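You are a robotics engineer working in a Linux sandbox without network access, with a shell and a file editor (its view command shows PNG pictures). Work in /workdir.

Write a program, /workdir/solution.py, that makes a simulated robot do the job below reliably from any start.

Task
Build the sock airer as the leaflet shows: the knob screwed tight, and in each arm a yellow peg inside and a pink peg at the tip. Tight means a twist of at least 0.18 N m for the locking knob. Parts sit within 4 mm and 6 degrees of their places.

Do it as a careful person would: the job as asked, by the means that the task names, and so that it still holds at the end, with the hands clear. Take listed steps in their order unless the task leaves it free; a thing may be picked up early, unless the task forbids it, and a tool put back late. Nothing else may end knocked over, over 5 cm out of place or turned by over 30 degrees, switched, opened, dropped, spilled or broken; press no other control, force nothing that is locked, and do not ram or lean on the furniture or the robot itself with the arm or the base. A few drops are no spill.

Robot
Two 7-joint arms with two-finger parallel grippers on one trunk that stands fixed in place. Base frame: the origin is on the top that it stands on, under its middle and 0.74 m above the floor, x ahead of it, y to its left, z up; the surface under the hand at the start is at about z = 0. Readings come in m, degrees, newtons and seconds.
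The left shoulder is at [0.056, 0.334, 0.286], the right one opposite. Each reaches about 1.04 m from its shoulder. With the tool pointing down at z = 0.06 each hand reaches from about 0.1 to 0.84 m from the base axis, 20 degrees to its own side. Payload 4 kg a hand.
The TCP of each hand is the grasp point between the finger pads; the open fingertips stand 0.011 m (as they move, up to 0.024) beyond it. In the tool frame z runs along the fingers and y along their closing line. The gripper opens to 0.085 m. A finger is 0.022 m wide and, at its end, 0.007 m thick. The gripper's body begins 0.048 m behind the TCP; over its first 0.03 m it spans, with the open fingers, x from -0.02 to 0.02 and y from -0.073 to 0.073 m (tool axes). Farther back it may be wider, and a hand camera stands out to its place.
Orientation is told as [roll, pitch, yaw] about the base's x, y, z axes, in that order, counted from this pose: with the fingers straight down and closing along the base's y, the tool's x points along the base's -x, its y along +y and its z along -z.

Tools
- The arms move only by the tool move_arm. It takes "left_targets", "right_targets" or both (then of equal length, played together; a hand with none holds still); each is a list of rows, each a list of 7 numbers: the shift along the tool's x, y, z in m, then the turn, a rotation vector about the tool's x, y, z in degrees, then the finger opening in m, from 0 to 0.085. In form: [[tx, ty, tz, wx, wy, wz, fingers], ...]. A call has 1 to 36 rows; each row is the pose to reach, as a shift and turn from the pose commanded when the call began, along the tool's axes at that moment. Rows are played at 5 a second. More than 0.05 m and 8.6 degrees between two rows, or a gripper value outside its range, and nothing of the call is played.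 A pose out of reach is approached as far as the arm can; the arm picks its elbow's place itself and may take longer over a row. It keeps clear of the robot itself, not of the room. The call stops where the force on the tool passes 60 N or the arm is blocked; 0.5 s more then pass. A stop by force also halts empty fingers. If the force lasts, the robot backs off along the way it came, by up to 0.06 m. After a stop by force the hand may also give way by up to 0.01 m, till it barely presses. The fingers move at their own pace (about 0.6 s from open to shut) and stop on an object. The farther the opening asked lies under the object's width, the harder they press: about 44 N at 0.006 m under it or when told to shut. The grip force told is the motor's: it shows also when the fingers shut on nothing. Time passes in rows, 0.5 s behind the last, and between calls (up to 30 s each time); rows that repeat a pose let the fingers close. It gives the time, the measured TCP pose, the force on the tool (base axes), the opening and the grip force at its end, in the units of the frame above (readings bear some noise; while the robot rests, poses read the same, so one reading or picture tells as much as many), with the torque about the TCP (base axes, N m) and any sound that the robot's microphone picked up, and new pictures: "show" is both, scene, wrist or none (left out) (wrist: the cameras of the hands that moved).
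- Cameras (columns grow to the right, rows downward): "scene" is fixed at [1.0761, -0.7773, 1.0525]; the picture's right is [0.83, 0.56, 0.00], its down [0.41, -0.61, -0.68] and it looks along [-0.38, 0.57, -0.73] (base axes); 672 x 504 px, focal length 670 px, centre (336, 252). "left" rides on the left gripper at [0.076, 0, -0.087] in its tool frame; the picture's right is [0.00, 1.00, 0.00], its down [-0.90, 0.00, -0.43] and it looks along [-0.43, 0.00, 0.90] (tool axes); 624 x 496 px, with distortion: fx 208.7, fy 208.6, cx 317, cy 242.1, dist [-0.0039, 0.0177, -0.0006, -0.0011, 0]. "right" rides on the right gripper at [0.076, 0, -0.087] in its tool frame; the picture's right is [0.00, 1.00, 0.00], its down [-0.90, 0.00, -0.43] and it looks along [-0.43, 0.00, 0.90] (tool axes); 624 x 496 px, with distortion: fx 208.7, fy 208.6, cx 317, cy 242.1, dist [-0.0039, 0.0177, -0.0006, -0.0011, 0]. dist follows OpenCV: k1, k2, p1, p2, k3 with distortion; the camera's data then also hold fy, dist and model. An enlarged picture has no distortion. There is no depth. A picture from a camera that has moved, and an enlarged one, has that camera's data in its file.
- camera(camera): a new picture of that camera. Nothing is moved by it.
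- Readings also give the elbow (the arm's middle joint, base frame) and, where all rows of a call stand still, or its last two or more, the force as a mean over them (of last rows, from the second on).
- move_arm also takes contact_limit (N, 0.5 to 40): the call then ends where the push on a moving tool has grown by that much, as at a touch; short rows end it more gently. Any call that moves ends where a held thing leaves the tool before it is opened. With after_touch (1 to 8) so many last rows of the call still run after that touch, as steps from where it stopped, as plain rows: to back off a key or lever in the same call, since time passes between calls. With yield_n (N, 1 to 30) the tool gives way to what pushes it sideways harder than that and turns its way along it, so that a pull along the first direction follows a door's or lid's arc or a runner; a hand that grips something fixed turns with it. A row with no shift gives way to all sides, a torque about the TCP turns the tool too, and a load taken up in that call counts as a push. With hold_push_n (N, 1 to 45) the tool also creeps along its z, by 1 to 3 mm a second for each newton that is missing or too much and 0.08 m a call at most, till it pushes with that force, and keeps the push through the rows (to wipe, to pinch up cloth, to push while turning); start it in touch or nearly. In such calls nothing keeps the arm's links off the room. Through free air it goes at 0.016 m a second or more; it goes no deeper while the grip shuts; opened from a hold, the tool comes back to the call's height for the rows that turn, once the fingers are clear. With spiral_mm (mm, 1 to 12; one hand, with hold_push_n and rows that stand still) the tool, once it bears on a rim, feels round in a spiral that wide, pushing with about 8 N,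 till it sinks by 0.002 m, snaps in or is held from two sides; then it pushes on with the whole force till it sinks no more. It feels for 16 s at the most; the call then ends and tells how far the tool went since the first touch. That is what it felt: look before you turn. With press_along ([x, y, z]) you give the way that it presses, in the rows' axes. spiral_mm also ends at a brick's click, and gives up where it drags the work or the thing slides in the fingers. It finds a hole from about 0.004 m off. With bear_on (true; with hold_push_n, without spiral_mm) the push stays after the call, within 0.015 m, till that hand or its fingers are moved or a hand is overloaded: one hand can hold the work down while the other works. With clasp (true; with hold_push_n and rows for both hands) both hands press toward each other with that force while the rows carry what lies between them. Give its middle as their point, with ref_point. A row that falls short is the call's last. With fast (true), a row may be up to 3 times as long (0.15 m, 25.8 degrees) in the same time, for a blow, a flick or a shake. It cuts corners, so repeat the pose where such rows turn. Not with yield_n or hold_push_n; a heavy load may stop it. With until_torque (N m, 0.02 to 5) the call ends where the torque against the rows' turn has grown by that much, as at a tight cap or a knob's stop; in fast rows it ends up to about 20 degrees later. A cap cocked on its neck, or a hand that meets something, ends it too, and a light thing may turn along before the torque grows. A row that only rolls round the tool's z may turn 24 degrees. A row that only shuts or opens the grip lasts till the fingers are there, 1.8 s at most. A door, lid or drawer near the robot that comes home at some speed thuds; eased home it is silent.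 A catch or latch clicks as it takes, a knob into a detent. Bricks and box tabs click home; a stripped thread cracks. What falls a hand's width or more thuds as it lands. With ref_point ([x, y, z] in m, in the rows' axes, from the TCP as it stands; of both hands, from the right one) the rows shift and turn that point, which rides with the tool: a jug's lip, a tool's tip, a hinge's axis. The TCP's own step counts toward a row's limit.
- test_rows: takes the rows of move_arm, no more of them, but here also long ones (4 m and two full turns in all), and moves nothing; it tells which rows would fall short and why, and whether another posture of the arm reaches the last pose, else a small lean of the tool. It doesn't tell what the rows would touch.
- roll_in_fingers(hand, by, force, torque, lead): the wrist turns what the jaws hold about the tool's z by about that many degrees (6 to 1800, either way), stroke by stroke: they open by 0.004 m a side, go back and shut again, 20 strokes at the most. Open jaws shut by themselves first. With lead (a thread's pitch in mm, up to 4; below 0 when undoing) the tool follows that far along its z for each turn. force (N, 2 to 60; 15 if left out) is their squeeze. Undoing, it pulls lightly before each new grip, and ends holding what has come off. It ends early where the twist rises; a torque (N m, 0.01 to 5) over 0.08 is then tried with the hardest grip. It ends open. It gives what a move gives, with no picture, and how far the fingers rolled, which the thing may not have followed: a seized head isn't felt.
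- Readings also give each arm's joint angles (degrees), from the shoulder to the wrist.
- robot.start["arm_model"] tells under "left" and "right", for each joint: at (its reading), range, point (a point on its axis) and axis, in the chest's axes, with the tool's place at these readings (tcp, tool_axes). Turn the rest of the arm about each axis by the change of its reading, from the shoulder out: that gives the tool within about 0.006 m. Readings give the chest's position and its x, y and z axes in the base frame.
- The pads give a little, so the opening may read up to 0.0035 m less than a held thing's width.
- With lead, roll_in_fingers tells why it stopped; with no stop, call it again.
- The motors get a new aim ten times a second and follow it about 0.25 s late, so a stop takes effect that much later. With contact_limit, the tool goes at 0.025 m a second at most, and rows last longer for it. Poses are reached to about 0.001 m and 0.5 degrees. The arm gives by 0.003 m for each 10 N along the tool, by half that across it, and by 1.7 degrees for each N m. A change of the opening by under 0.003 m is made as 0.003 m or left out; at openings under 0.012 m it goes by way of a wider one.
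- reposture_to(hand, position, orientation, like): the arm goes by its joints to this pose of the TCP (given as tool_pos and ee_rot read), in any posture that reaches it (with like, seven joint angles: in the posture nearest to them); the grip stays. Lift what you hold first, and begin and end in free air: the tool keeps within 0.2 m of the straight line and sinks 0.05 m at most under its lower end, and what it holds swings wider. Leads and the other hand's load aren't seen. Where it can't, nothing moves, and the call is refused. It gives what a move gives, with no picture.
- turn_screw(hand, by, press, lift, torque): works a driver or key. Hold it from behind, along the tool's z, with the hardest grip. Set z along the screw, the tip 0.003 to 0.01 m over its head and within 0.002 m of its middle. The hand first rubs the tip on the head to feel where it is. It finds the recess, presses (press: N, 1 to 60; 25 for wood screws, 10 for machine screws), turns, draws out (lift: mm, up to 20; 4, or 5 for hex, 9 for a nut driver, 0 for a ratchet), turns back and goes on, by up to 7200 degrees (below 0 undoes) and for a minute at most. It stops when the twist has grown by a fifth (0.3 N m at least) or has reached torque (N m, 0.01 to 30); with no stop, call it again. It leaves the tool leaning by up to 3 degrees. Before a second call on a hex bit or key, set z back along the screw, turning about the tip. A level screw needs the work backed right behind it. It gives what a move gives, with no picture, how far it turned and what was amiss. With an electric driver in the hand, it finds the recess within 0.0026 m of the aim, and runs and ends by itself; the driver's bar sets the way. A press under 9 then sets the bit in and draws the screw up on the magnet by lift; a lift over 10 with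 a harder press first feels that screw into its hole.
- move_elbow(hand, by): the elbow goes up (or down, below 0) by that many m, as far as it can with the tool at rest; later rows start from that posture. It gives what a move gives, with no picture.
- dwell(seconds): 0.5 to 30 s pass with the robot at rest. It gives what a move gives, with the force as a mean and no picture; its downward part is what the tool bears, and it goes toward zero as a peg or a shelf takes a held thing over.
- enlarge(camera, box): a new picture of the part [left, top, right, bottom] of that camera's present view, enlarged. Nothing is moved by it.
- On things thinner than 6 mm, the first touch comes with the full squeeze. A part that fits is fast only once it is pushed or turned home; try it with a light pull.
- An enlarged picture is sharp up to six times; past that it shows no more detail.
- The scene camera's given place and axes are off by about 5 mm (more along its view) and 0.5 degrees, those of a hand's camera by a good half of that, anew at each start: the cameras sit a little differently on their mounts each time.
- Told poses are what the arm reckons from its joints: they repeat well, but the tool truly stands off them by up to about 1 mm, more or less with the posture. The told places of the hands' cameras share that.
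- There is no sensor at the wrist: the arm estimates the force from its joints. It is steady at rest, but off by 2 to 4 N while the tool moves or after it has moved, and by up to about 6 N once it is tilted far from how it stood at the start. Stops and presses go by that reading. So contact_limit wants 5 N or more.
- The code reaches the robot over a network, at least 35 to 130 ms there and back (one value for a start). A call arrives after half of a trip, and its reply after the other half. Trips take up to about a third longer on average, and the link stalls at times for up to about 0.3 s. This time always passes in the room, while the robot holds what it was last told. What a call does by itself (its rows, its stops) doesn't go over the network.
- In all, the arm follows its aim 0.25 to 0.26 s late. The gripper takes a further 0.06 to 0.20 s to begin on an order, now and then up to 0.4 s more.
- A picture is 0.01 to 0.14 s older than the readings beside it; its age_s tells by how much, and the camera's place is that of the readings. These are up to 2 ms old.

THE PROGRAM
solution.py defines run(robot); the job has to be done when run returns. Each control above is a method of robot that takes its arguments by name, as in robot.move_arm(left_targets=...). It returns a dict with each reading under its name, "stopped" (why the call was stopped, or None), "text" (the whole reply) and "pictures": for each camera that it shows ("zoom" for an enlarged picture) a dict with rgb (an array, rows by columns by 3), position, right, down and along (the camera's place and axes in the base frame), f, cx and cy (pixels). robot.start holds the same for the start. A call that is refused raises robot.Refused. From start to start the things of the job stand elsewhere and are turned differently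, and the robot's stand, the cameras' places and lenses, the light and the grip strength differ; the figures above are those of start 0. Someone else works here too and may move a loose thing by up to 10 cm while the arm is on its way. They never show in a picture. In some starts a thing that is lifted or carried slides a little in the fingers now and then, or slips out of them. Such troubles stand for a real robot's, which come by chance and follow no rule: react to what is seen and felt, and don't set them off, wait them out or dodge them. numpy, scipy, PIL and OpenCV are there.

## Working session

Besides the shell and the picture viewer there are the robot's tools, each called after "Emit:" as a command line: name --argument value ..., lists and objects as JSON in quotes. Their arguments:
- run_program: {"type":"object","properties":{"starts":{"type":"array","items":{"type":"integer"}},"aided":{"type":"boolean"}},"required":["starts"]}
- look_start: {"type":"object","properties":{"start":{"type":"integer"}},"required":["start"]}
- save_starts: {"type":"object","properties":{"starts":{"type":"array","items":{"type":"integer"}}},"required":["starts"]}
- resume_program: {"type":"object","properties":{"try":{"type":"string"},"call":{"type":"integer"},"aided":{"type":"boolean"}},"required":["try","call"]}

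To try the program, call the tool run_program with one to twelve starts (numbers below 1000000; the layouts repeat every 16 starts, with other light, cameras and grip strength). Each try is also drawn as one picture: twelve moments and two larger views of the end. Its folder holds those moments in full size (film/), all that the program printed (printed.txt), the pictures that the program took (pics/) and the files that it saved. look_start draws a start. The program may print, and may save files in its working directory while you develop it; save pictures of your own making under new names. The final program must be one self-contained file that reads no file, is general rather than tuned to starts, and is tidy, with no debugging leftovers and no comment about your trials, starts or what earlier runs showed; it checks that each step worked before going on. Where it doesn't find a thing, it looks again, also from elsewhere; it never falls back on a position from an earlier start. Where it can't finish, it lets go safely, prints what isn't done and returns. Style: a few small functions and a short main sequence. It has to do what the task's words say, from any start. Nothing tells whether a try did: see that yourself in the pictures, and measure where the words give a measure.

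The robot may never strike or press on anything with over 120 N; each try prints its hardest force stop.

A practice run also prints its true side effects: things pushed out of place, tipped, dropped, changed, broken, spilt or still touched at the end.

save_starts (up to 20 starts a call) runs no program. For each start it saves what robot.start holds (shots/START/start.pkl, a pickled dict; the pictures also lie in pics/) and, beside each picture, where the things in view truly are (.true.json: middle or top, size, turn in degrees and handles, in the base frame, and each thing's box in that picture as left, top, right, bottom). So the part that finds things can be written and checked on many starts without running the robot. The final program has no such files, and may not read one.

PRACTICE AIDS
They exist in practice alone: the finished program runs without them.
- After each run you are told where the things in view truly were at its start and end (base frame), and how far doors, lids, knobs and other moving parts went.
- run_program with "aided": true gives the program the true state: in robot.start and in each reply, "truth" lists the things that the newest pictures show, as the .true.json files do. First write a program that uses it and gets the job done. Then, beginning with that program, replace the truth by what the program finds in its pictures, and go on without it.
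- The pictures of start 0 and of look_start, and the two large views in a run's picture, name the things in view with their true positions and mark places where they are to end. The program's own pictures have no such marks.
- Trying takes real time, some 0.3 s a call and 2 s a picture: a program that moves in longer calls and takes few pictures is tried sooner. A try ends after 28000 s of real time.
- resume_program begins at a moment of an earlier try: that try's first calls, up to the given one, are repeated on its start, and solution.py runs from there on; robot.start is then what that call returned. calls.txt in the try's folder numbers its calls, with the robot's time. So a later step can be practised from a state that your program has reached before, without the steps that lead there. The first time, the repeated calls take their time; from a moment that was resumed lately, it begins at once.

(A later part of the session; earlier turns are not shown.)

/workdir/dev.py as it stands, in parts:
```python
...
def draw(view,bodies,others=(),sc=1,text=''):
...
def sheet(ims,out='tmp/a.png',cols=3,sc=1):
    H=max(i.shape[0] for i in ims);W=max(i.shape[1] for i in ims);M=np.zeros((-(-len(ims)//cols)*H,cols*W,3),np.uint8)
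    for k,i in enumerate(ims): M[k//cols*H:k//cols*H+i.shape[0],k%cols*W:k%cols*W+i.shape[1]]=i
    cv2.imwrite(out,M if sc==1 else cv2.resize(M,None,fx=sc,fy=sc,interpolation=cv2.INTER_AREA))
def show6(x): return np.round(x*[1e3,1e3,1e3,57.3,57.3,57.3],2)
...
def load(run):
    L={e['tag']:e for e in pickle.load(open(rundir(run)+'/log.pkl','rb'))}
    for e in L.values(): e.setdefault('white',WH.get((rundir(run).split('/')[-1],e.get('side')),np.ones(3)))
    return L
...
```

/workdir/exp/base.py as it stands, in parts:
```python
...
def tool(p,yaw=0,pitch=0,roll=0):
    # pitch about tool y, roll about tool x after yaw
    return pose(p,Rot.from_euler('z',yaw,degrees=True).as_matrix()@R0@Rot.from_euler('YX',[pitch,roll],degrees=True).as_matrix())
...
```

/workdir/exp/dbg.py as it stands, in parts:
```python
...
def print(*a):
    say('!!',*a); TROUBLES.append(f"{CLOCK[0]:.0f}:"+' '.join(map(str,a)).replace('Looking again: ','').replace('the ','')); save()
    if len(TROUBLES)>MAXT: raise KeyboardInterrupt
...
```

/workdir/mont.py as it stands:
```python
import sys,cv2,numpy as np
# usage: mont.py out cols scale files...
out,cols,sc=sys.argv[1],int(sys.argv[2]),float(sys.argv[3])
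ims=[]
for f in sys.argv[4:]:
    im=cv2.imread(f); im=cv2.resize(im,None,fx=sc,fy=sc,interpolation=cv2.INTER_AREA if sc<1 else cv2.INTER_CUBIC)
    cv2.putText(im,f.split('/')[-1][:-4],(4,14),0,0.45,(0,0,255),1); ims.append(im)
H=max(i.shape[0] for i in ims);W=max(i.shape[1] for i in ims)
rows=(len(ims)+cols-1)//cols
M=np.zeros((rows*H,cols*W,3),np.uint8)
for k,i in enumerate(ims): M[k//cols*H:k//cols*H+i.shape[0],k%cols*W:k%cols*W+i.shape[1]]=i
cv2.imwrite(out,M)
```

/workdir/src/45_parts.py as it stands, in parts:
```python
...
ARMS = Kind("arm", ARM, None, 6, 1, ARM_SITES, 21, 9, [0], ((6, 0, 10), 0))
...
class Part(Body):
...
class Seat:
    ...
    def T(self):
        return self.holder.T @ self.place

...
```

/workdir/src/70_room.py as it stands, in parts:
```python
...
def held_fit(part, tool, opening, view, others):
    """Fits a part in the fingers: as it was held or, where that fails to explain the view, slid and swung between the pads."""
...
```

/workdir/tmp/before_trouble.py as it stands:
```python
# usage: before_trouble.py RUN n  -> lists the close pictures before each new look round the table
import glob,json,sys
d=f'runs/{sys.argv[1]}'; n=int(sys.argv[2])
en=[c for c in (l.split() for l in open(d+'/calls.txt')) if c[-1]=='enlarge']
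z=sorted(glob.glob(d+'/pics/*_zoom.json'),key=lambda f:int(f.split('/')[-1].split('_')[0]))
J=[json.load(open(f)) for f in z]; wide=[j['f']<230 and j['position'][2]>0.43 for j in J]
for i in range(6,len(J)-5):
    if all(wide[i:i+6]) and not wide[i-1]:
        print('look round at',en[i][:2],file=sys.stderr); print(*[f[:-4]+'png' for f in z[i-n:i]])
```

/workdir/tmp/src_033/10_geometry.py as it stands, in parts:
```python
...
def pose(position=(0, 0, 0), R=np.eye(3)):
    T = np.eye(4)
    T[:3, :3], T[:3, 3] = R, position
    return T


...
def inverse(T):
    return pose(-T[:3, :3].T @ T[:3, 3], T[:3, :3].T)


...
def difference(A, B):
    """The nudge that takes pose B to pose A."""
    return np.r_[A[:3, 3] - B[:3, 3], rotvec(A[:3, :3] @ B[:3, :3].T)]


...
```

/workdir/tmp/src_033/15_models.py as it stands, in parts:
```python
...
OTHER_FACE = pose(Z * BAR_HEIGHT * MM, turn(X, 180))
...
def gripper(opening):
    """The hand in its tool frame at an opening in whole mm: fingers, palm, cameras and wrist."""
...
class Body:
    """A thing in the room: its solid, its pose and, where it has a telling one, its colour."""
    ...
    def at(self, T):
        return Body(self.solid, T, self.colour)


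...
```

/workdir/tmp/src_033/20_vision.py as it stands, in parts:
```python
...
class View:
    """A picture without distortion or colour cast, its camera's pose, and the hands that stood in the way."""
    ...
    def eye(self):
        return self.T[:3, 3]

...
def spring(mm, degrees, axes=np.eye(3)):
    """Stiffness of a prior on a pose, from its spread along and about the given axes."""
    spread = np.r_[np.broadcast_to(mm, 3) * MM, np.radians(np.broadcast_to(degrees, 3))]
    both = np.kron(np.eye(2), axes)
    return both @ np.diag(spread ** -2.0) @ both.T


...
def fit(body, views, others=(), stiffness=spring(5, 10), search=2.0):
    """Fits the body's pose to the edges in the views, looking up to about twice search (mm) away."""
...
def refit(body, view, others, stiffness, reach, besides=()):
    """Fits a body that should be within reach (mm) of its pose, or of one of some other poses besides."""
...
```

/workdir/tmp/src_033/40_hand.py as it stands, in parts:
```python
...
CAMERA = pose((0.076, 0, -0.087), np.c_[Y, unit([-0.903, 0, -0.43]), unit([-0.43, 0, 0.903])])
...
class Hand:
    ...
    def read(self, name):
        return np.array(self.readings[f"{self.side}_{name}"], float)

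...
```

View /workdir/tmp/a.png

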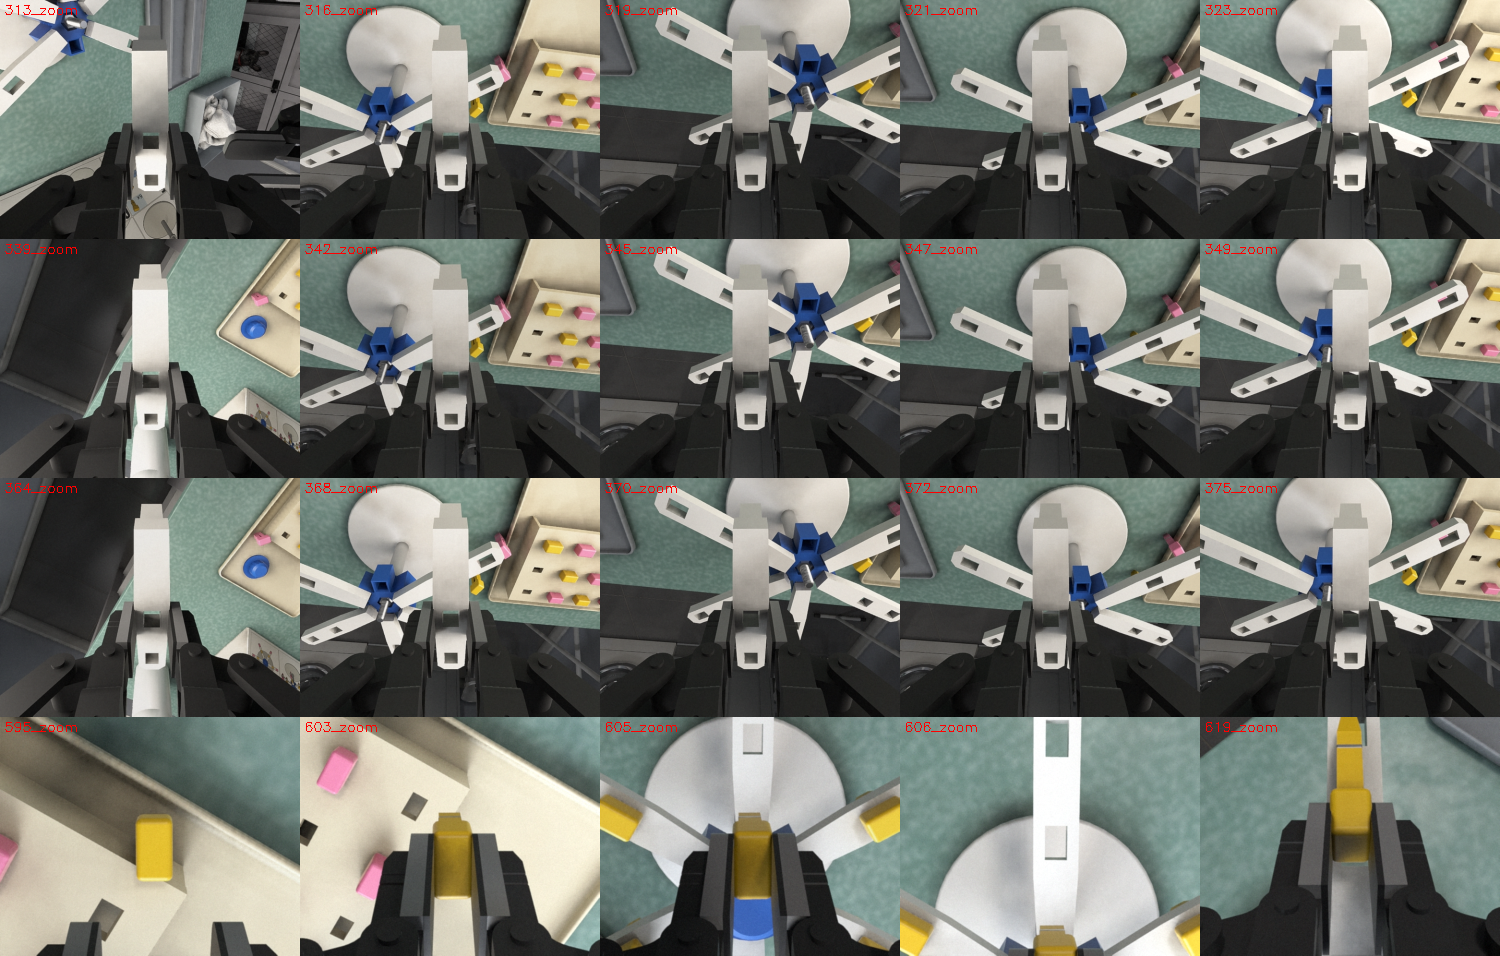

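```bash
cd /workdir && F=$(python3 tmp/before_trouble.py 033_start160 14 2>/dev/null | head -1 | cut -d' ' -f1-12); python3 mont.py tmp/a.png 4 0.56 $F; for f in $F; do python3 -c "
import json,sys;j=json.load(open('${f%.png}.json'));print('$f'[-12:],j['position'],j['along'],j['f'])"; done
```

```text
266_zoom.png [0.4936, -0.4504, 0.2429] [0.029, 0.4265, -0.904] 484.2
268_zoom.png [0.555, -0.044, 0.315] [-0.1565, -0.3934, -0.9059] 486.5
269_zoom.png [0.555, -0.0441, 0.3152] [-0.1566, -0.3933, -0.906] 829.5
282_zoom.png [0.5666, -0.0137, 0.2429] [-0.1576, -0.4042, -0.901] 484.2
285_zoom.png [0.5656, -0.0128, 0.3039] [-0.1572, -0.4039, -0.9012] 671.0
287_zoom.png [0.6538, -0.4203, 0.1853] [-0.3071, 0.1085, -0.9455] 552.4
297_zoom.png [0.6468, -0.42, 0.2255] [-0.2965, 0.1107, -0.9486] 388.4
299_zoom.png [0.5647, -0.0632, 0.3427] [-0.4174, 0.565, -0.7119] 392.9
301_zoom.png [0.5935, 0.124, 0.3736] [-0.4327, -0.6542, -0.6204] 643.3
313_zoom.png [0.5922, 0.0806, 0.3305] [-0.4414, -0.65, -0.6185] 459.4
316_zoom.png [0.387, 0.0282, 0.286] [0.6523, 0.0862, -0.753] 459.4
319_zoom.png [0.4526, -0.0844, 0.2857] [0.6466, 0.0927, -0.7571] 459.4
```

View /workdir/tmp/a.png

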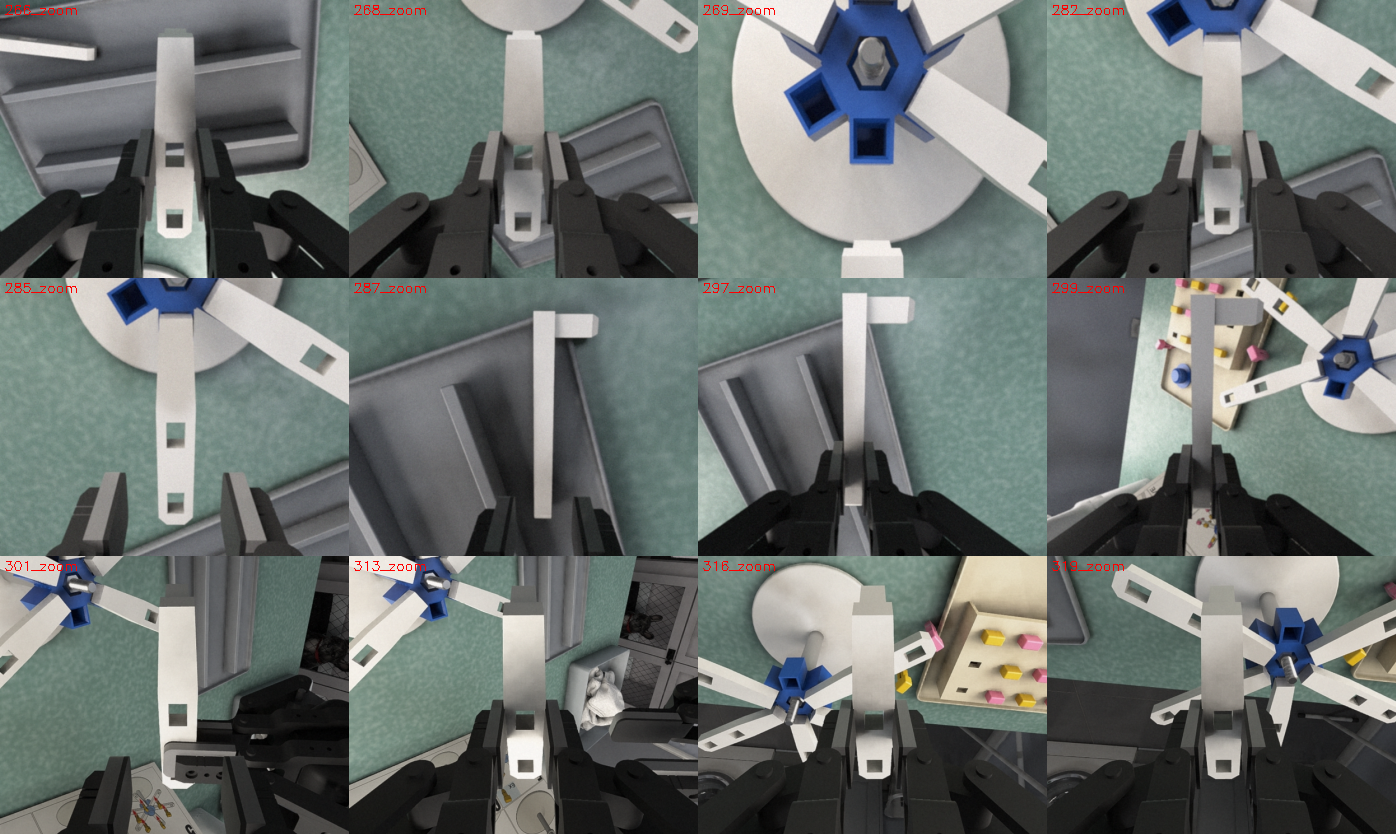

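```bash
cd /workdir && grep -n "^def coverage" -A16 src/20_vision.py; grep -n "^class View" -A22 src/20_vision.py; grep -n "^def best_fit" -A14 src/20_vision.py; grep -n "OTHER_FACE =" src/*.py; cat > tmp/t45.py <<'EOF'
exec(open('/workdir/dev.py').read())
ims=[]
for n in (313,316,319,321,323,339):
    f=f'runs/033_start160/pics/{n}_zoom'; p=json.load(open(f+'.json')); p['rgb']=cv2.imread(f+'.png')[:,:,::-1].copy()
    C=pose(np.array(p['position']),np.c_[p['right'],p['down'],p['along']]); tool=C@inverse(CAMERA)
    view=View(p,np.eye(4),np.ones(3),[Body(gripper(19),tool)])
    starts=[tool@inverse(g.T) for g in ARMS.grasps if g.width==19 and g.family[0] in(1,2) and abs(g.T[1,1])>.9 and g.T[2,2]<-0.6 and g.T[0,0]>0]
    if n==313:
        part=Part(ARMS,starts[0]); best=refit(part,view,(),spring(10,10),6,starts); hold=inverse(tool)@best.T; print(len(starts),show6(difference(hold,np.eye(4))))
    part=Part(ARMS,tool@hold); g=held_fit(part,tool,19,view,())
    fl=fit(part.at(g.T@OTHER_FACE),[view],(),spring(2,2),1.0)
    print(n,f'{g.score:.2f} {g.seen:.0f} {g.covered:.2f} {g.evidence:.0f} | flipped {fl.score:.2f} {fl.seen:.0f} {fl.covered:.2f} {fl.evidence:.0f}',show6(difference(g.T,part.T)))
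    ims.append(draw(view,[part.at(g.T)]))
sheet(ims,cols=3,sc=0.75)
EOF
python3 tmp/t45.py
```

```text
111:def coverage(body, view, others):
112-    """The share that a body explains of the patches of its colour that it touches, apart from its like and the hands."""
113-    if not body.colour:
114-        return 1.0
115-    points, numbers = view.patches(body.colour)
116-    inside = hidden(points, view.eye, [body], 0.8 * MM)
117-    rest = points[np.isin(numbers, numbers[inside]) & ~inside]
118-    stray = ~hidden(rest, view.eye, [*view.hands, *(other for other in others if other.colour == body.colour)], 2 * MM)
119-    return inside.sum() / max(inside.sum() + stray.sum(), 1)
120-
121-
122-def visible_edges(body, view, others):
123-    """The body's edge points that the view should show, and which of them are on an outline."""
124-    edges, eye = body.solid.edges, apply(inverse(body.T), view.eye)
125-    sight = unit(eye - edges.points)
126-    face1, face2 = np.sum(sight * edges.n1, axis=1), np.sum(sight * edges.n2, axis=1)
127-    outline = face1 * face2 < 0
7:class View:
8-    """A picture without distortion or colour cast, its camera's pose, and the hands that stood in the way."""
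9-
10-    def __init__(self, picture, mount, white, hands):
11-        axes = Rotation.from_matrix(np.c_[picture["right"], picture["down"], picture["along"]]).as_matrix()
12-        self.told = pose(picture["position"], axes)
13-        self.T, self.hands = self.told @ mount, list(hands)
14-        self.f, self.centre = picture["f"], np.array([picture["cx"], picture["cy"]]) - 0.5
15-        self.image = cv2.GaussianBlur(np.minimum(picture["rgb"] / white, 255 / white.max()).astype(np.float32), (0, 0), 0.8)
16-        self.glare = (picture["rgb"].min(axis=2) > 222).astype(np.float32)
17-        self.size = np.array(self.image.shape[1::-1])
18-        self.tints, self.patch_lists, self.ridge_maps = {}, {}, {}
19-
20-    @property
21-    def eye(self):
22-        return self.T[:3, 3]
23-
24-    def project(self, points):
25-        p = apply(inverse(self.T), points)
26-        return self.f * p[..., :2] / np.maximum(p[..., 2:], 1e-3) + self.centre
27-
28-    def shows(self, uv, border=4):
29-        return np.all((uv > border) & (uv < self.size - 1 - border), axis=-1)
251:def best_fit(body, starts, views, others, stiffness, search, enough=1.0):
252-    """The best of the fits from several starting poses; it stops at one that is good enough."""
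253-    fits = []
254-    for T in starts:
255-        fits.append(fit(body.at(T), views, others, stiffness, search))
256-        if min(fits[-1].score, fits[-1].covered) >= enough:
257-            break
258-    return max(fits, key=lambda found: found.evidence, default=Fit(body.T))
259-
260-
261-def refit(body, view, others, stiffness, reach, besides=()):
262-    """Fits a body that should be within reach (mm) of its pose, or of one of some other poses besides."""
263-    ray, slid = unit(body.middle - view.eye), []
264-    give = stiffness[:3, :3] @ ray / (ray @ stiffness[:3, :3] @ ray)
265-    for T in (body.T, *besides):
src/15_models.py:20:OTHER_FACE = pose(Z * BAR_HEIGHT * MM, turn(X, 180))
236 [ -33.43    0.04   16.18 -175.91    0.11  -15.11]
313 0.57 295 1.00 64 | flipped 0.50 296 1.00 45 [ 7.06  1.4   0.75 -0.27  1.42 -1.52]
316 0.38 295 1.00 10 | flipped 0.39 299 1.00 12 [-1.42  0.02 -0.58 -0.16 -1.41  0.62]
319 0.38 291 1.00 10 | flipped 0.37 306 1.00 6 [-2.   -0.21 -0.02  0.12 -1.73  0.29]
321 0.42 315 1.00 22 | flipped 0.39 289 1.00 11 [ -1.71   0.71   9.79   1.06 -12.4    0.74]
323 0.45 274 1.00 28 | flipped 0.46 238 1.00 26 [  0.73   0.08  18.27   2.63 -15.27   0.46]
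339 0.51 279 1.00 44 | flipped 0.52 239 1.00 40 [-4.46 -2.55 18.67 -8.58 13.39  0.22]
```

View /workdir/tmp/a.png

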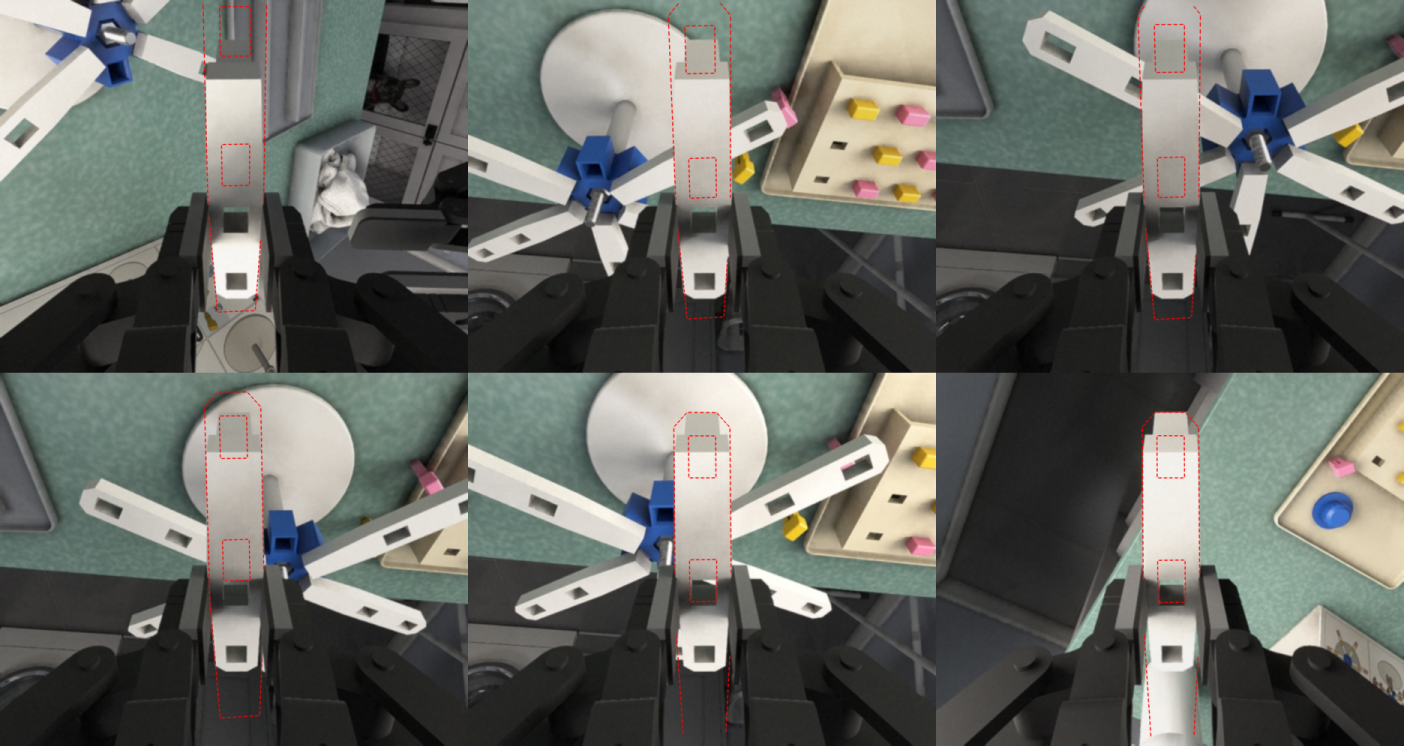

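```bash
cd /workdir && sed -i 's/g.T\[0,0\]>0/g.T[0,0]<0/; s/g.T\[0,0\]<0\]/True]/' tmp/t45.py && sed -i 's/and True\]/and g.T[0,0]*SG>0]/; s/^ims=\[\]/ims=[]; SG=-1/' tmp/t45.py && python3 tmp/t45.py
```

```text
236 [  53.18   -0.34   11.35   -0.89 -164.79    0.36]
313 0.90 267 1.00 147 | flipped 0.64 306 1.00 90 [ 0.  0.  0.  0.  0. -0.]
316 0.84 267 1.00 130 | flipped 0.59 306 1.00 72 [-0.1   0.1   0.09 -0.09 -0.   -0.1 ]
319 0.82 267 1.00 126 | flipped 0.61 306 1.00 79 [-0.09  0.1   0.1  -0.08 -0.   -0.11]
321 0.87 267 1.00 140 | flipped 0.62 306 1.00 83 [-0.08  0.13  0.08 -0.14 -0.02 -0.14]
323 0.83 267 1.00 129 | flipped 0.58 306 1.00 71 [-0.07  0.12  0.07 -0.06 -0.01 -0.13]
339 0.88 266 1.00 142 | flipped 0.61 306 1.00 79 [ 0.22 -0.16  0.35  0.23 -0.02 -0.23]
```

View /workdir/tmp/a.png

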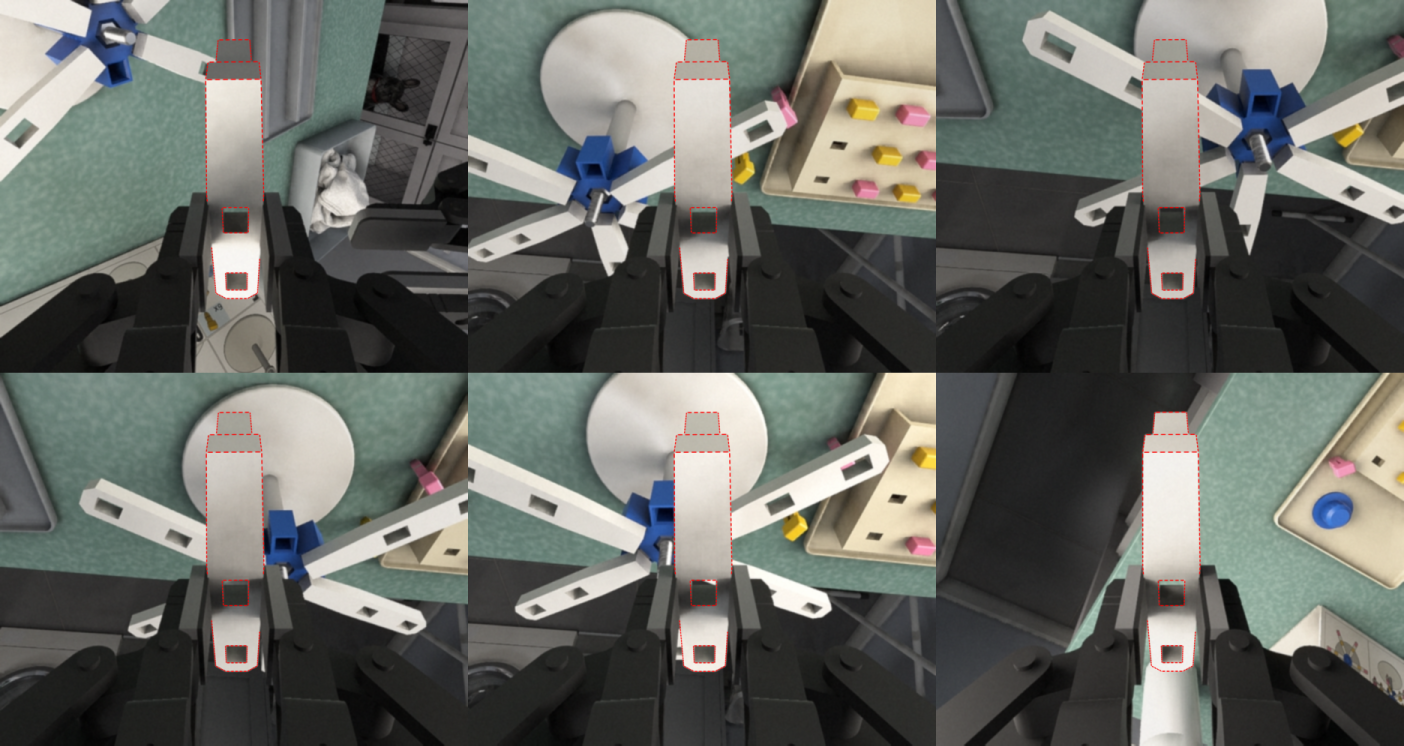

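```bash
cd /workdir && ls && wc -l src/* && diff -r tmp/src_033 src | head -300
```

```text
__pycache__
build.py
dev.py
exp
mkstate.py
mont.py
pics
runs
shots
showlog.py
sl.py
solution.py
src
start0
sub.py
tmp
tr.sh
    23 src/00_head.py
   195 src/10_geometry.py
    86 src/15_models.py
   293 src/20_vision.py
    94 src/30_kinematics.py
   255 src/40_hand.py
   104 src/45_parts.py
   195 src/50_search.py
   215 src/60_plan.py
   335 src/70_room.py
   324 src/80_handling.py
    82 src/90_main.py
  2201 total
diff -r tmp/src_033/45_parts.py src/45_parts.py
82c82,83
<         self.kind, self.holder, self.part, self.home, self.drives = kind, holder, None, False, 0
---
>         self.kind, self.holder, self.part, self.drives = kind, holder, None, 0
>         self.home, self.tight, self.missed = False, kind is not KNOBS, False
diff -r tmp/src_033/70_room.py src/70_room.py
119,120c119,121
<     if "stand" in moved and "stand" in room.fixtures:
<         follow_stand(room, moved.pop("stand").T[:3, 3])
---
>     if "stand" in room.fixtures and ("stand" in moved or room.seated(ARMS)):
>         room.move(room.stand, pose(moved.pop("stand", room.stand).T[:3, 3], room.stand.T[:3, :3]))
>         look_down(room)
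126,127c127,128
< def follow_stand(room, position):
<     """Moves the airer to where its stand is now seen, and measures how it has turned."""
---
> def look_down(room):
>     """Looks at the airer from above and notes where its stand is and how far its hub has turned; gives the view."""
129,130c130,131
<         motion = room.stand.T @ upright((0, 0, 0), yaw) @ inverse(room.stand.T)
<         return sum(found.evidence for part in room.seated(HUBS, ARMS) for found in slide(part.at(motion @ part.T), view, (), 2.5))
---
>         return sum(found.evidence for part in room.seated(HUBS, ARMS)
>                    for found in slide(part.at(swung(part.T, room.stand.T[:3, 3], Z, yaw)), view, (), 2.5))
132,134c133,134
<     room.move(room.stand, pose(position, room.stand.T[:3, :3]))
<     top = apply(room.stand.T, Z * 0.13)
<     view = room.view_from(top, 0.26).look(top, 0.14)
---
>     top = apply(room.stand.T, Z * 0.14)
>     view = room.view_from(top, 0.25).look(top, 0.135)
136c136,138
<     room.move(room.stand, room.stand.T @ upright((0, 0, 0), max(sorted(range(-30, 30), key=abs), key=evidence)))
---
>     for hub in room.seated(HUBS):
>         room.move(hub, hub.T @ upright((0, 0, 0), max(sorted(range(-30, 30), key=abs), key=evidence)))
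>     return view
295c297,300
<     """Looks how a part sits in its seat, if need be from other sides, and notes whether it is home."""
---
>     """Looks how a part sits in its seat, if need be from other sides, and notes whether it is home.
> 
>     The seat counts as empty only once the part has been missed there twice running.
>     """
305c310
<             seat.home = offset.above < seat.slack and offset.angle < 10
---
>             seat.home, seat.missed = seat.tight and offset.above < seat.slack and offset.angle < 10, False
308,310c313,317
<     room.leads.append((part.middle, part.kind))
<     seat.part, seat.drives = None, 0
<     raise Trouble(f"the {part.kind.name} is not in its seat")
---
>     if seat.missed:
>         room.leads.append((part.middle, part.kind))
>         seat.part, seat.drives = None, 0
>     seat.missed = not seat.missed
>     raise Trouble(f"the {part.kind.name} is not seen in its seat")
315,316c322
<     top = apply(room.stand.T, Z * 0.14)
<     view, doubtful = room.view_from(top, 0.25).look(top, 0.135), []
---
>     view, doubtful = look_down(room), []
diff -r tmp/src_033/80_handling.py src/80_handling.py
6,7c6,7
< KNOB_PITCH, KNOB_TORQUE = 1.25, 0.38
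< HUB_PLAY = 12  # degrees that an arm goes round to either side before the stand turns along
---
> KNOB_PITCH, KNOB_TORQUE = 1.25, 0.28
> HUB_PLAY, ARM_PLAY = 6, 6  # degrees to either side, on the hexagon and in a socket
149c149
<     """Turns the knob down the stud, stroke by stroke; tells whether it got tight."""
---
>     """Turns the knob down the stud, stroke by stroke; tells whether it got so tight that a further try does not turn it."""
151c151
<     for _ in range(4):
---
>     for _ in range(6):
154c154
<         if "torque asked" in (reply["stopped"] or ""):
---
>         if "torque asked" in (reply["stopped"] or "") and reply.get("fingers rolled", 0) < 10:
226c226,227
<     tight = part.kind is KNOBS and square and screw(hand)
---
>     if part.kind is KNOBS:
>         seat.tight = square and screw(hand)
229d229
<     seat.home &= tight or part.kind is not KNOBS
256c256
<     T, seat.home = fingertips_at(part.T, point, opening, T[:3, :3]), False
---
>     T = fingertips_at(part.T, point, opening, T[:3, :3])
267c267
<     part, seat.drives, tight = seat.part, seat.drives + 1, True
---
>     part, seat.drives = seat.part, seat.drives + 1
269c269
<         tight = screw(hand)
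---
>         seat.tight = screw(hand)
275d274
<     seat.home &= tight
287a287,295
> def slacken(room, seat):
>     """Undoes the knob by most of a turn, and notes how far the hub has gone along."""
>     hand, _ = approach(room, seat)
>     seat.home = seat.tight = False
>     hand.call("roll_in_fingers", hand=hand.side, by=-240, lead=-KNOB_PITCH, force=40)
>     let_go(hand, hand.asked)
>     review(room)
> 
> 
292,294c300
<         hand, _ = approach(room, knob_seat)
<         hand.call("roll_in_fingers", hand=hand.side, by=-240, lead=-KNOB_PITCH, force=40)
<         let_go(hand, hand.asked)
---
>         slacken(room, knob_seat)
296,297c302,303
<     angles = HUB_PLAY * np.array([0, 0.5, 1, 0.5, 0, -0.5, -1, -0.5, 0]) - seat.swing
<     poses = [swung(hand.T, seat.T[:3, 3], Z, angle) for angle in angles]
---
>     twist, rocking = np.clip(seat.swing, -HUB_PLAY, HUB_PLAY), np.array([0, 0.5, 1, 0.5, 0, -0.5, -1, -0.5, 0])
>     poses = [swung(hand.T, seat.T[:3, 3], Z, angle - twist) for angle in (HUB_PLAY + ARM_PLAY) * rocking]
300c306,307
<     room.move(seat.part, seat.part.T @ upright((0, 0, 0), -seat.swing))
---
>     room.move(seat.part, seat.part.T @ upright((0, 0, 0), -twist))
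>     room.stand.T = room.stand.T @ upright((0, 0, 0), seat.swing)
diff -r tmp/src_033/90_main.py src/90_main.py
13c13
<         drive_home(room, proud[0])
---
>         (inspect if proud[0].missed else drive_home)(room, proud[0])
```

```bash
cd /workdir && cat src/90_main* && cat build.py && cat exp/dbg.py exp/twist.py
```

```text
# ---------------------------------------------------------------- the job

CROOKED = {HUBS: 3.2, ARMS: 2.5}  # degrees


def next_step(room, kind):
    """Does the next thing that brings a part of this kind nearer to its seat."""
    holding = [hand for hand in room.hands if hand.held]
    proud = [seat for seat in room.seats_for(kind) if seat.part and not seat.home]
    if holding:
        deliver(room, holding[0])
    elif proud:
        (inspect if proud[0].missed else drive_home)(room, proud[0])
    elif room.lying(kind) and not room.stale:
        pick_up(room, kind)
    else:
        survey(room, kind)
        if not room.lying(kind):
            raise Trouble(f"no {kind.name} is in sight")


def in_order(room, kinds):
    """Reviews the airer and straightens its hub and arms; tells whether all parts of these kinds were as they should be."""
    review(room)
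    movable = room.seats_for(ARMS) if YELLOW_PEGS in kinds else room.seats_for(HUBS, ARMS)
    crooked = [seat for seat in movable if abs(seat.swing) > CROOKED[seat.kind] and seat.drives < 4]
    for seat in crooked[::-1]:
        if seat.kind is ARMS:
            let_go(take_arm(room, seat), AROUND_ARM)
        else:
            centre_hub(room, seat)
    return not crooked and not any(room.unfinished(kind) for kind in kinds)


def take_stock(room):
    """After a mishap: notes what has left the fingers and draws the hands away from the work."""
    for hand in room.hands:
        if hand.held and hand.opening < 4:
            room.leads.append((hand.held.middle, hand.held.kind))
            hand.held = None
        elif hand.held:
            hand.held.mishaps += 1
        rows = straight(hand.T, shifted(hand.T, Z * 0.04), 0.01)
        if (hand.T[2, 3] < LOW and hand.passable(hand.T, hand.posture, rows, room.besides(hand.held))
                and not withdraw(hand, rows[-1][2, 3])):
            let_go(hand, hand.opening + 14)


def mount_all(room, kind, problems):
    """Fits all parts of a kind and reviews the airer; after a mishap it looks round anew. Tells whether it got done."""
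    lost, kinds = not room.fixtures, KINDS[:KINDS.index(kind) + 1]
    for _ in range(18 + 7 * kind.count):
        try:
            if lost:
                get_bearings(room)
                lost = False
            if not room.seats_for(kind):
                room.add_seats(kind)
            due = [other for other in kinds if room.unfinished(other)]
            if due:
                next_step(room, due[0])
            elif kind is HUBS or in_order(room, kinds):
                return True
        except problems as problem:
            print(f"Looking again: {problem}.")
            with contextlib.suppress(*problems):
                take_stock(room)
            lost = True
    return False


def run(robot):
    room, problems = Room(robot), (Trouble, robot.Refused)
    all(mount_all(room, kind, problems) for kind in KINDS)
    for hand in room.hands:
        with contextlib.suppress(*problems):
            if hand.held:
                put_down(room, hand)
        with contextlib.suppress(*problems):
            hand.park(room.things)
    undone = [f"{kind.name} ({room.unfinished(kind)} of {kind.count})" for kind in KINDS if room.unfinished(kind)]
    print("Not done: " + ", ".join(undone) if undone else "The airer is built.")
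#!/usr/bin/env python3
# build.py [extra files...]: concatenates src/*.py and the given experiment files into solution.py
import sys,glob
files=sorted(glob.glob('/workdir/src/*.py'))+sys.argv[1:]
text='\n\n\n'.join(open(f).read().strip('\n') for f in files)+'\n'
compile(text,'solution.py','exec'); open('/workdir/solution.py','w').write(text); print(len(text.split('\n')),'lines')
import pickle,time,sys
np.set_printoptions(precision=2,suppress=True,linewidth=200)
LOG=[]; OUT=open('trace.txt','w'); CLOCK=[0,time.time()]
_print=print
def say(*a): _print(f'{CLOCK[0]:6.1f}/{time.time()-CLOCK[1]:4.0f}',*a,file=OUT,flush=True)
def show6(x): return np.round(x*[1e3,1e3,1e3,57.3,57.3,57.3],1)
NAMES={id(v):k for k,v in dict(STAND=STAND,HEXAGON=HEXAGON,STUD=STUD,HUB=HUB,ARM=ARM,KNOB=KNOB,PEG=PEG,PEG_TRAY=PEG_TRAY,ARM_TRAY=ARM_TRAY,LEAFLET=LEAFLET,COLUMN=COLUMN,UPPER_ARM=UPPER_ARM,FOREARM=FOREARM).items()}
def pack(bodies): return [(NAMES[id(b.solid)],b.T.copy(),b.colour) for b in bodies if id(b.solid) in NAMES]
def where(T): return f"p={np.round(T[:3,3]*1e3,1)} yaw={yaw_of(T):.1f} tilt={tilt_of(T):.1f}"
def caller(n=2):
    f=sys._getframe(n); names=[]
    while f and len(names)<2:
        if f.f_code.co_name not in('inner','best_fit','refit','<genexpr>','<listcomp>','<lambda>','line','play') and not f.f_code.co_name.startswith('_'): names.append(f.f_code.co_name)
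        f=f.f_back
    return '<'.join(names)
_call=Hand.call; NCALL=[0]
def _call2(self,control,**k):
    r=_call(self,control,**k); CLOCK[0]=r.get('time',CLOCK[0]); NCALL[0]+=1
    if control!='enlarge':
        rows=k.get(self.side+'_targets',[])
        say(f"   c{NCALL[0]} {self.side[0]} {control if not rows else len(rows)} {caller()} p={np.round(self.T[:3,3]*1e3,1)} F={self.read('wrist_force')} op={self.read('opening')*1e3:.1f}",self.read('joint angles').round() if len(rows)>5 or not rows else '',(r['stopped'] or '')[:130],*[l[:200] for l in r['text'].split('\n') if l.split(':')[0] not in r and 'mean' not in l and 'stopped' not in l][:2])
    return r
Hand.call=_call2
_look=Hand.look
def _look2(self,point=None,radius=1.0):
    v=_look(self,point,radius); p=dict(self.readings['pictures']['zoom']); p['rgb']=cv2.imencode('.jpg',p['rgb'],[1,93,cv2.IMWRITE_JPEG_SAMPLING_FACTOR,cv2.IMWRITE_JPEG_SAMPLING_FACTOR_444])[1]
    v.entry=dict(tag=f'v{len(LOG)}',why=caller(),pic=p,mount=self.mount,white=self.white,side=self.side,hands=[(x.T,x.opening*MM) for x in (self,self.other)],point=point,things=pack(ROOM[0].things),bodies=[],fits=[]); LOG.append(v.entry)
    tr=self.readings.get('truth'); v.entry['truth']=tr
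    if tr and point is not None and v.entry['why'].startswith(('inspect','measure_loose')):
        try:
            things=tr if isinstance(tr,list) else tr['things']; t=min(things,key=lambda t:np.linalg.norm(np.array(t['centre'])-point))
            say('  truth',t['name'],t['centre'],t['yaw'],t['tilt'],t['foot_top_z'])
        except Exception as x: say('  truth?',repr(x),str(tr)[:200])
    return v
Hand.look=_look2
DEPTH=[0]
def _wrap(name):
    fn=globals()[name]
    def inner(body,*a,**k):
        DEPTH[0]+=1; t=time.time()
        try: f=fn(body,*a,**k)
        finally: DEPTH[0]-=1
        if not DEPTH[0]:
            views=[x for y in a for x in (y if isinstance(y,list) else [y]) if isinstance(x,View)]
            e=views[0].entry; e['bodies']+=pack([body.at(f.T)]); e['fits'].append((body.T.copy(),f.score,f.seen))
            say(f" fit {e['tag']} {caller()} {body.colour or ''}{NAMES[id(body.solid)]} {where(f.T)} score={f.score:.2f} seen={f.seen:.0f} cov={f.covered:.2f} d={show6(difference(f.T,body.T))} {time.time()-t:.1f}s")
        return f
    globals()[name]=inner
for _n in('fit','best_fit','refit'):
    if _n in globals(): _wrap(_n)
_identify=identify
def identify(kind,view,rough,others,likely=None):
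    DEPTH[0]+=1; t=time.time()
    try: f=_identify(kind,view,rough,others,likely)
    finally: DEPTH[0]-=1
    e=view.entry; e['bodies']+=pack([Part(kind,f.T)]); e['fits'].append((rough,f.score,f.seen)); e['likely']=likely
    say(f" idn {e['tag']} {caller()} {kind.name} {where(f.T)} score={f.score:.2f} seen={f.seen:.0f} cov={f.covered:.2f}", '' if likely is None else f'd={show6(difference(f.T,likely))}',f"{time.time()-t:.1f}s")
    return f
def _step(name,owner=None):
    fn=getattr(owner,name) if owner else globals()[name]
    def inner(*a,**k):
        if not owner: say('>>',name,*[x.side if isinstance(x,Hand) else x.name if isinstance(x,Kind) else x.kind.name if isinstance(x,Seat) else '' for x in a])
        t=time.time(); r=fn(*a,**k)
        if owner: say('  plan',name,r and {k:(round(float(v),3) if isinstance(v,float) else v.side if isinstance(v,Hand) else (v.family,v.width) if isinstance(v,Grasp) else np.round(v.T[:3,3]*1e3) if isinstance(v,(Seat,Body)) else v if isinstance(v,int) else '') for k,v in r._asdict().items() if k not in('away','spin','place')},f'{time.time()-t:.1f}s')
        elif name in('enter','screw','push','withdraw'): say('<<',name,r)
        elif name=='inspect': say('<< inspect home',a[1].home)
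        return r
    setattr(owner,name,inner) if owner else globals().__setitem__(name,inner)
for _n in 'survey pick_up pass_over put_down enter push withdraw screw insert leave_in_seat drive_home take_arm centre_hub review inspect look_down slacken take_stock explore'.split(): _step(_n)
for _n in ('pickup','handover'): _step(_n,Planner)
TROUBLES=[]
def print(*a):
    say('!!',*a); TROUBLES.append(f"{CLOCK[0]:.0f}:"+' '.join(map(str,a)).replace('Looking again: ','').replace('the ','')); save()
    if len(TROUBLES)>MAXT: raise KeyboardInterrupt
MAXT=8
_run=run
def run(robot):
    import traceback
    try: _run(robot)
    except KeyboardInterrupt: pass
    except Exception: say(traceback.format_exc()); _print(traceback.format_exc()[-600:])
    finally:
        save(); _print(' | '.join(TROUBLES),f'real {time.time()-CLOCK[1]:.0f}s')
ROOM=[None]; _init=Room.__init__
def _init2(self,robot): _init(self,robot); ROOM[0]=self
Room.__init__=_init2
def save():
    room=ROOM[0]; pickle.dump(LOG,open('log.pkl','wb'))
    pickle.dump(dict(things=pack(room.things),mounts=[h.mount for h in room.hands],start={k:v for k,v in room.hands[0].robot.start.items() if k!='truth'}),open('room.pkl','wb'))
_in_order=in_order; DONE=set()
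def state(room,label):
    tr=room.hands[0].readings.get('truth'); th=(tr if isinstance(tr,list) else tr['things']) if tr else []
    say('STATE',label,'model',np.round([s.swing for s in room.seats_for(HUBS,ARMS)],1),'stand',round(yaw_of(room.stand.T)%60,1),'truth',[(t['name'][6:],t['yaw']%60) for t in th if t['name'].startswith('airer')])
_review=review
def review(room): _review(room); state(room,'review')
def twist(room,a):
    arm=min(room.seated(ARMS),key=lambda p:np.linalg.norm(p.middle-X*0.35)); c=room.stand.T[:3,3]; say('TWIST',a)
    hand,T=hover_over(room,arm,arm.T,(72,0,0),50,(0,180),(0,-20,20,-40,40)); grip(hand,T,19)
    hand.line(swung(T,c,Z,a),0.005); let_go(hand,50); review(room)
    for s in room.seats_for(HUBS,ARMS): s.drives=0
def in_order(room,kinds):
    n=len(kinds)
    if n==2 and 'a' not in DONE: DONE.add('a'); review(room); twist(room,6)
    ok=_in_order(room,kinds)
    if ok and n==2 and 'b' not in DONE: DONE.add('b'); twist(room,-7); return True
    if ok and n==3 and 'c' not in DONE: DONE.add('c'); twist(room,-14); return False
    if ok and n==3: raise KeyboardInterrupt
    return ok
```

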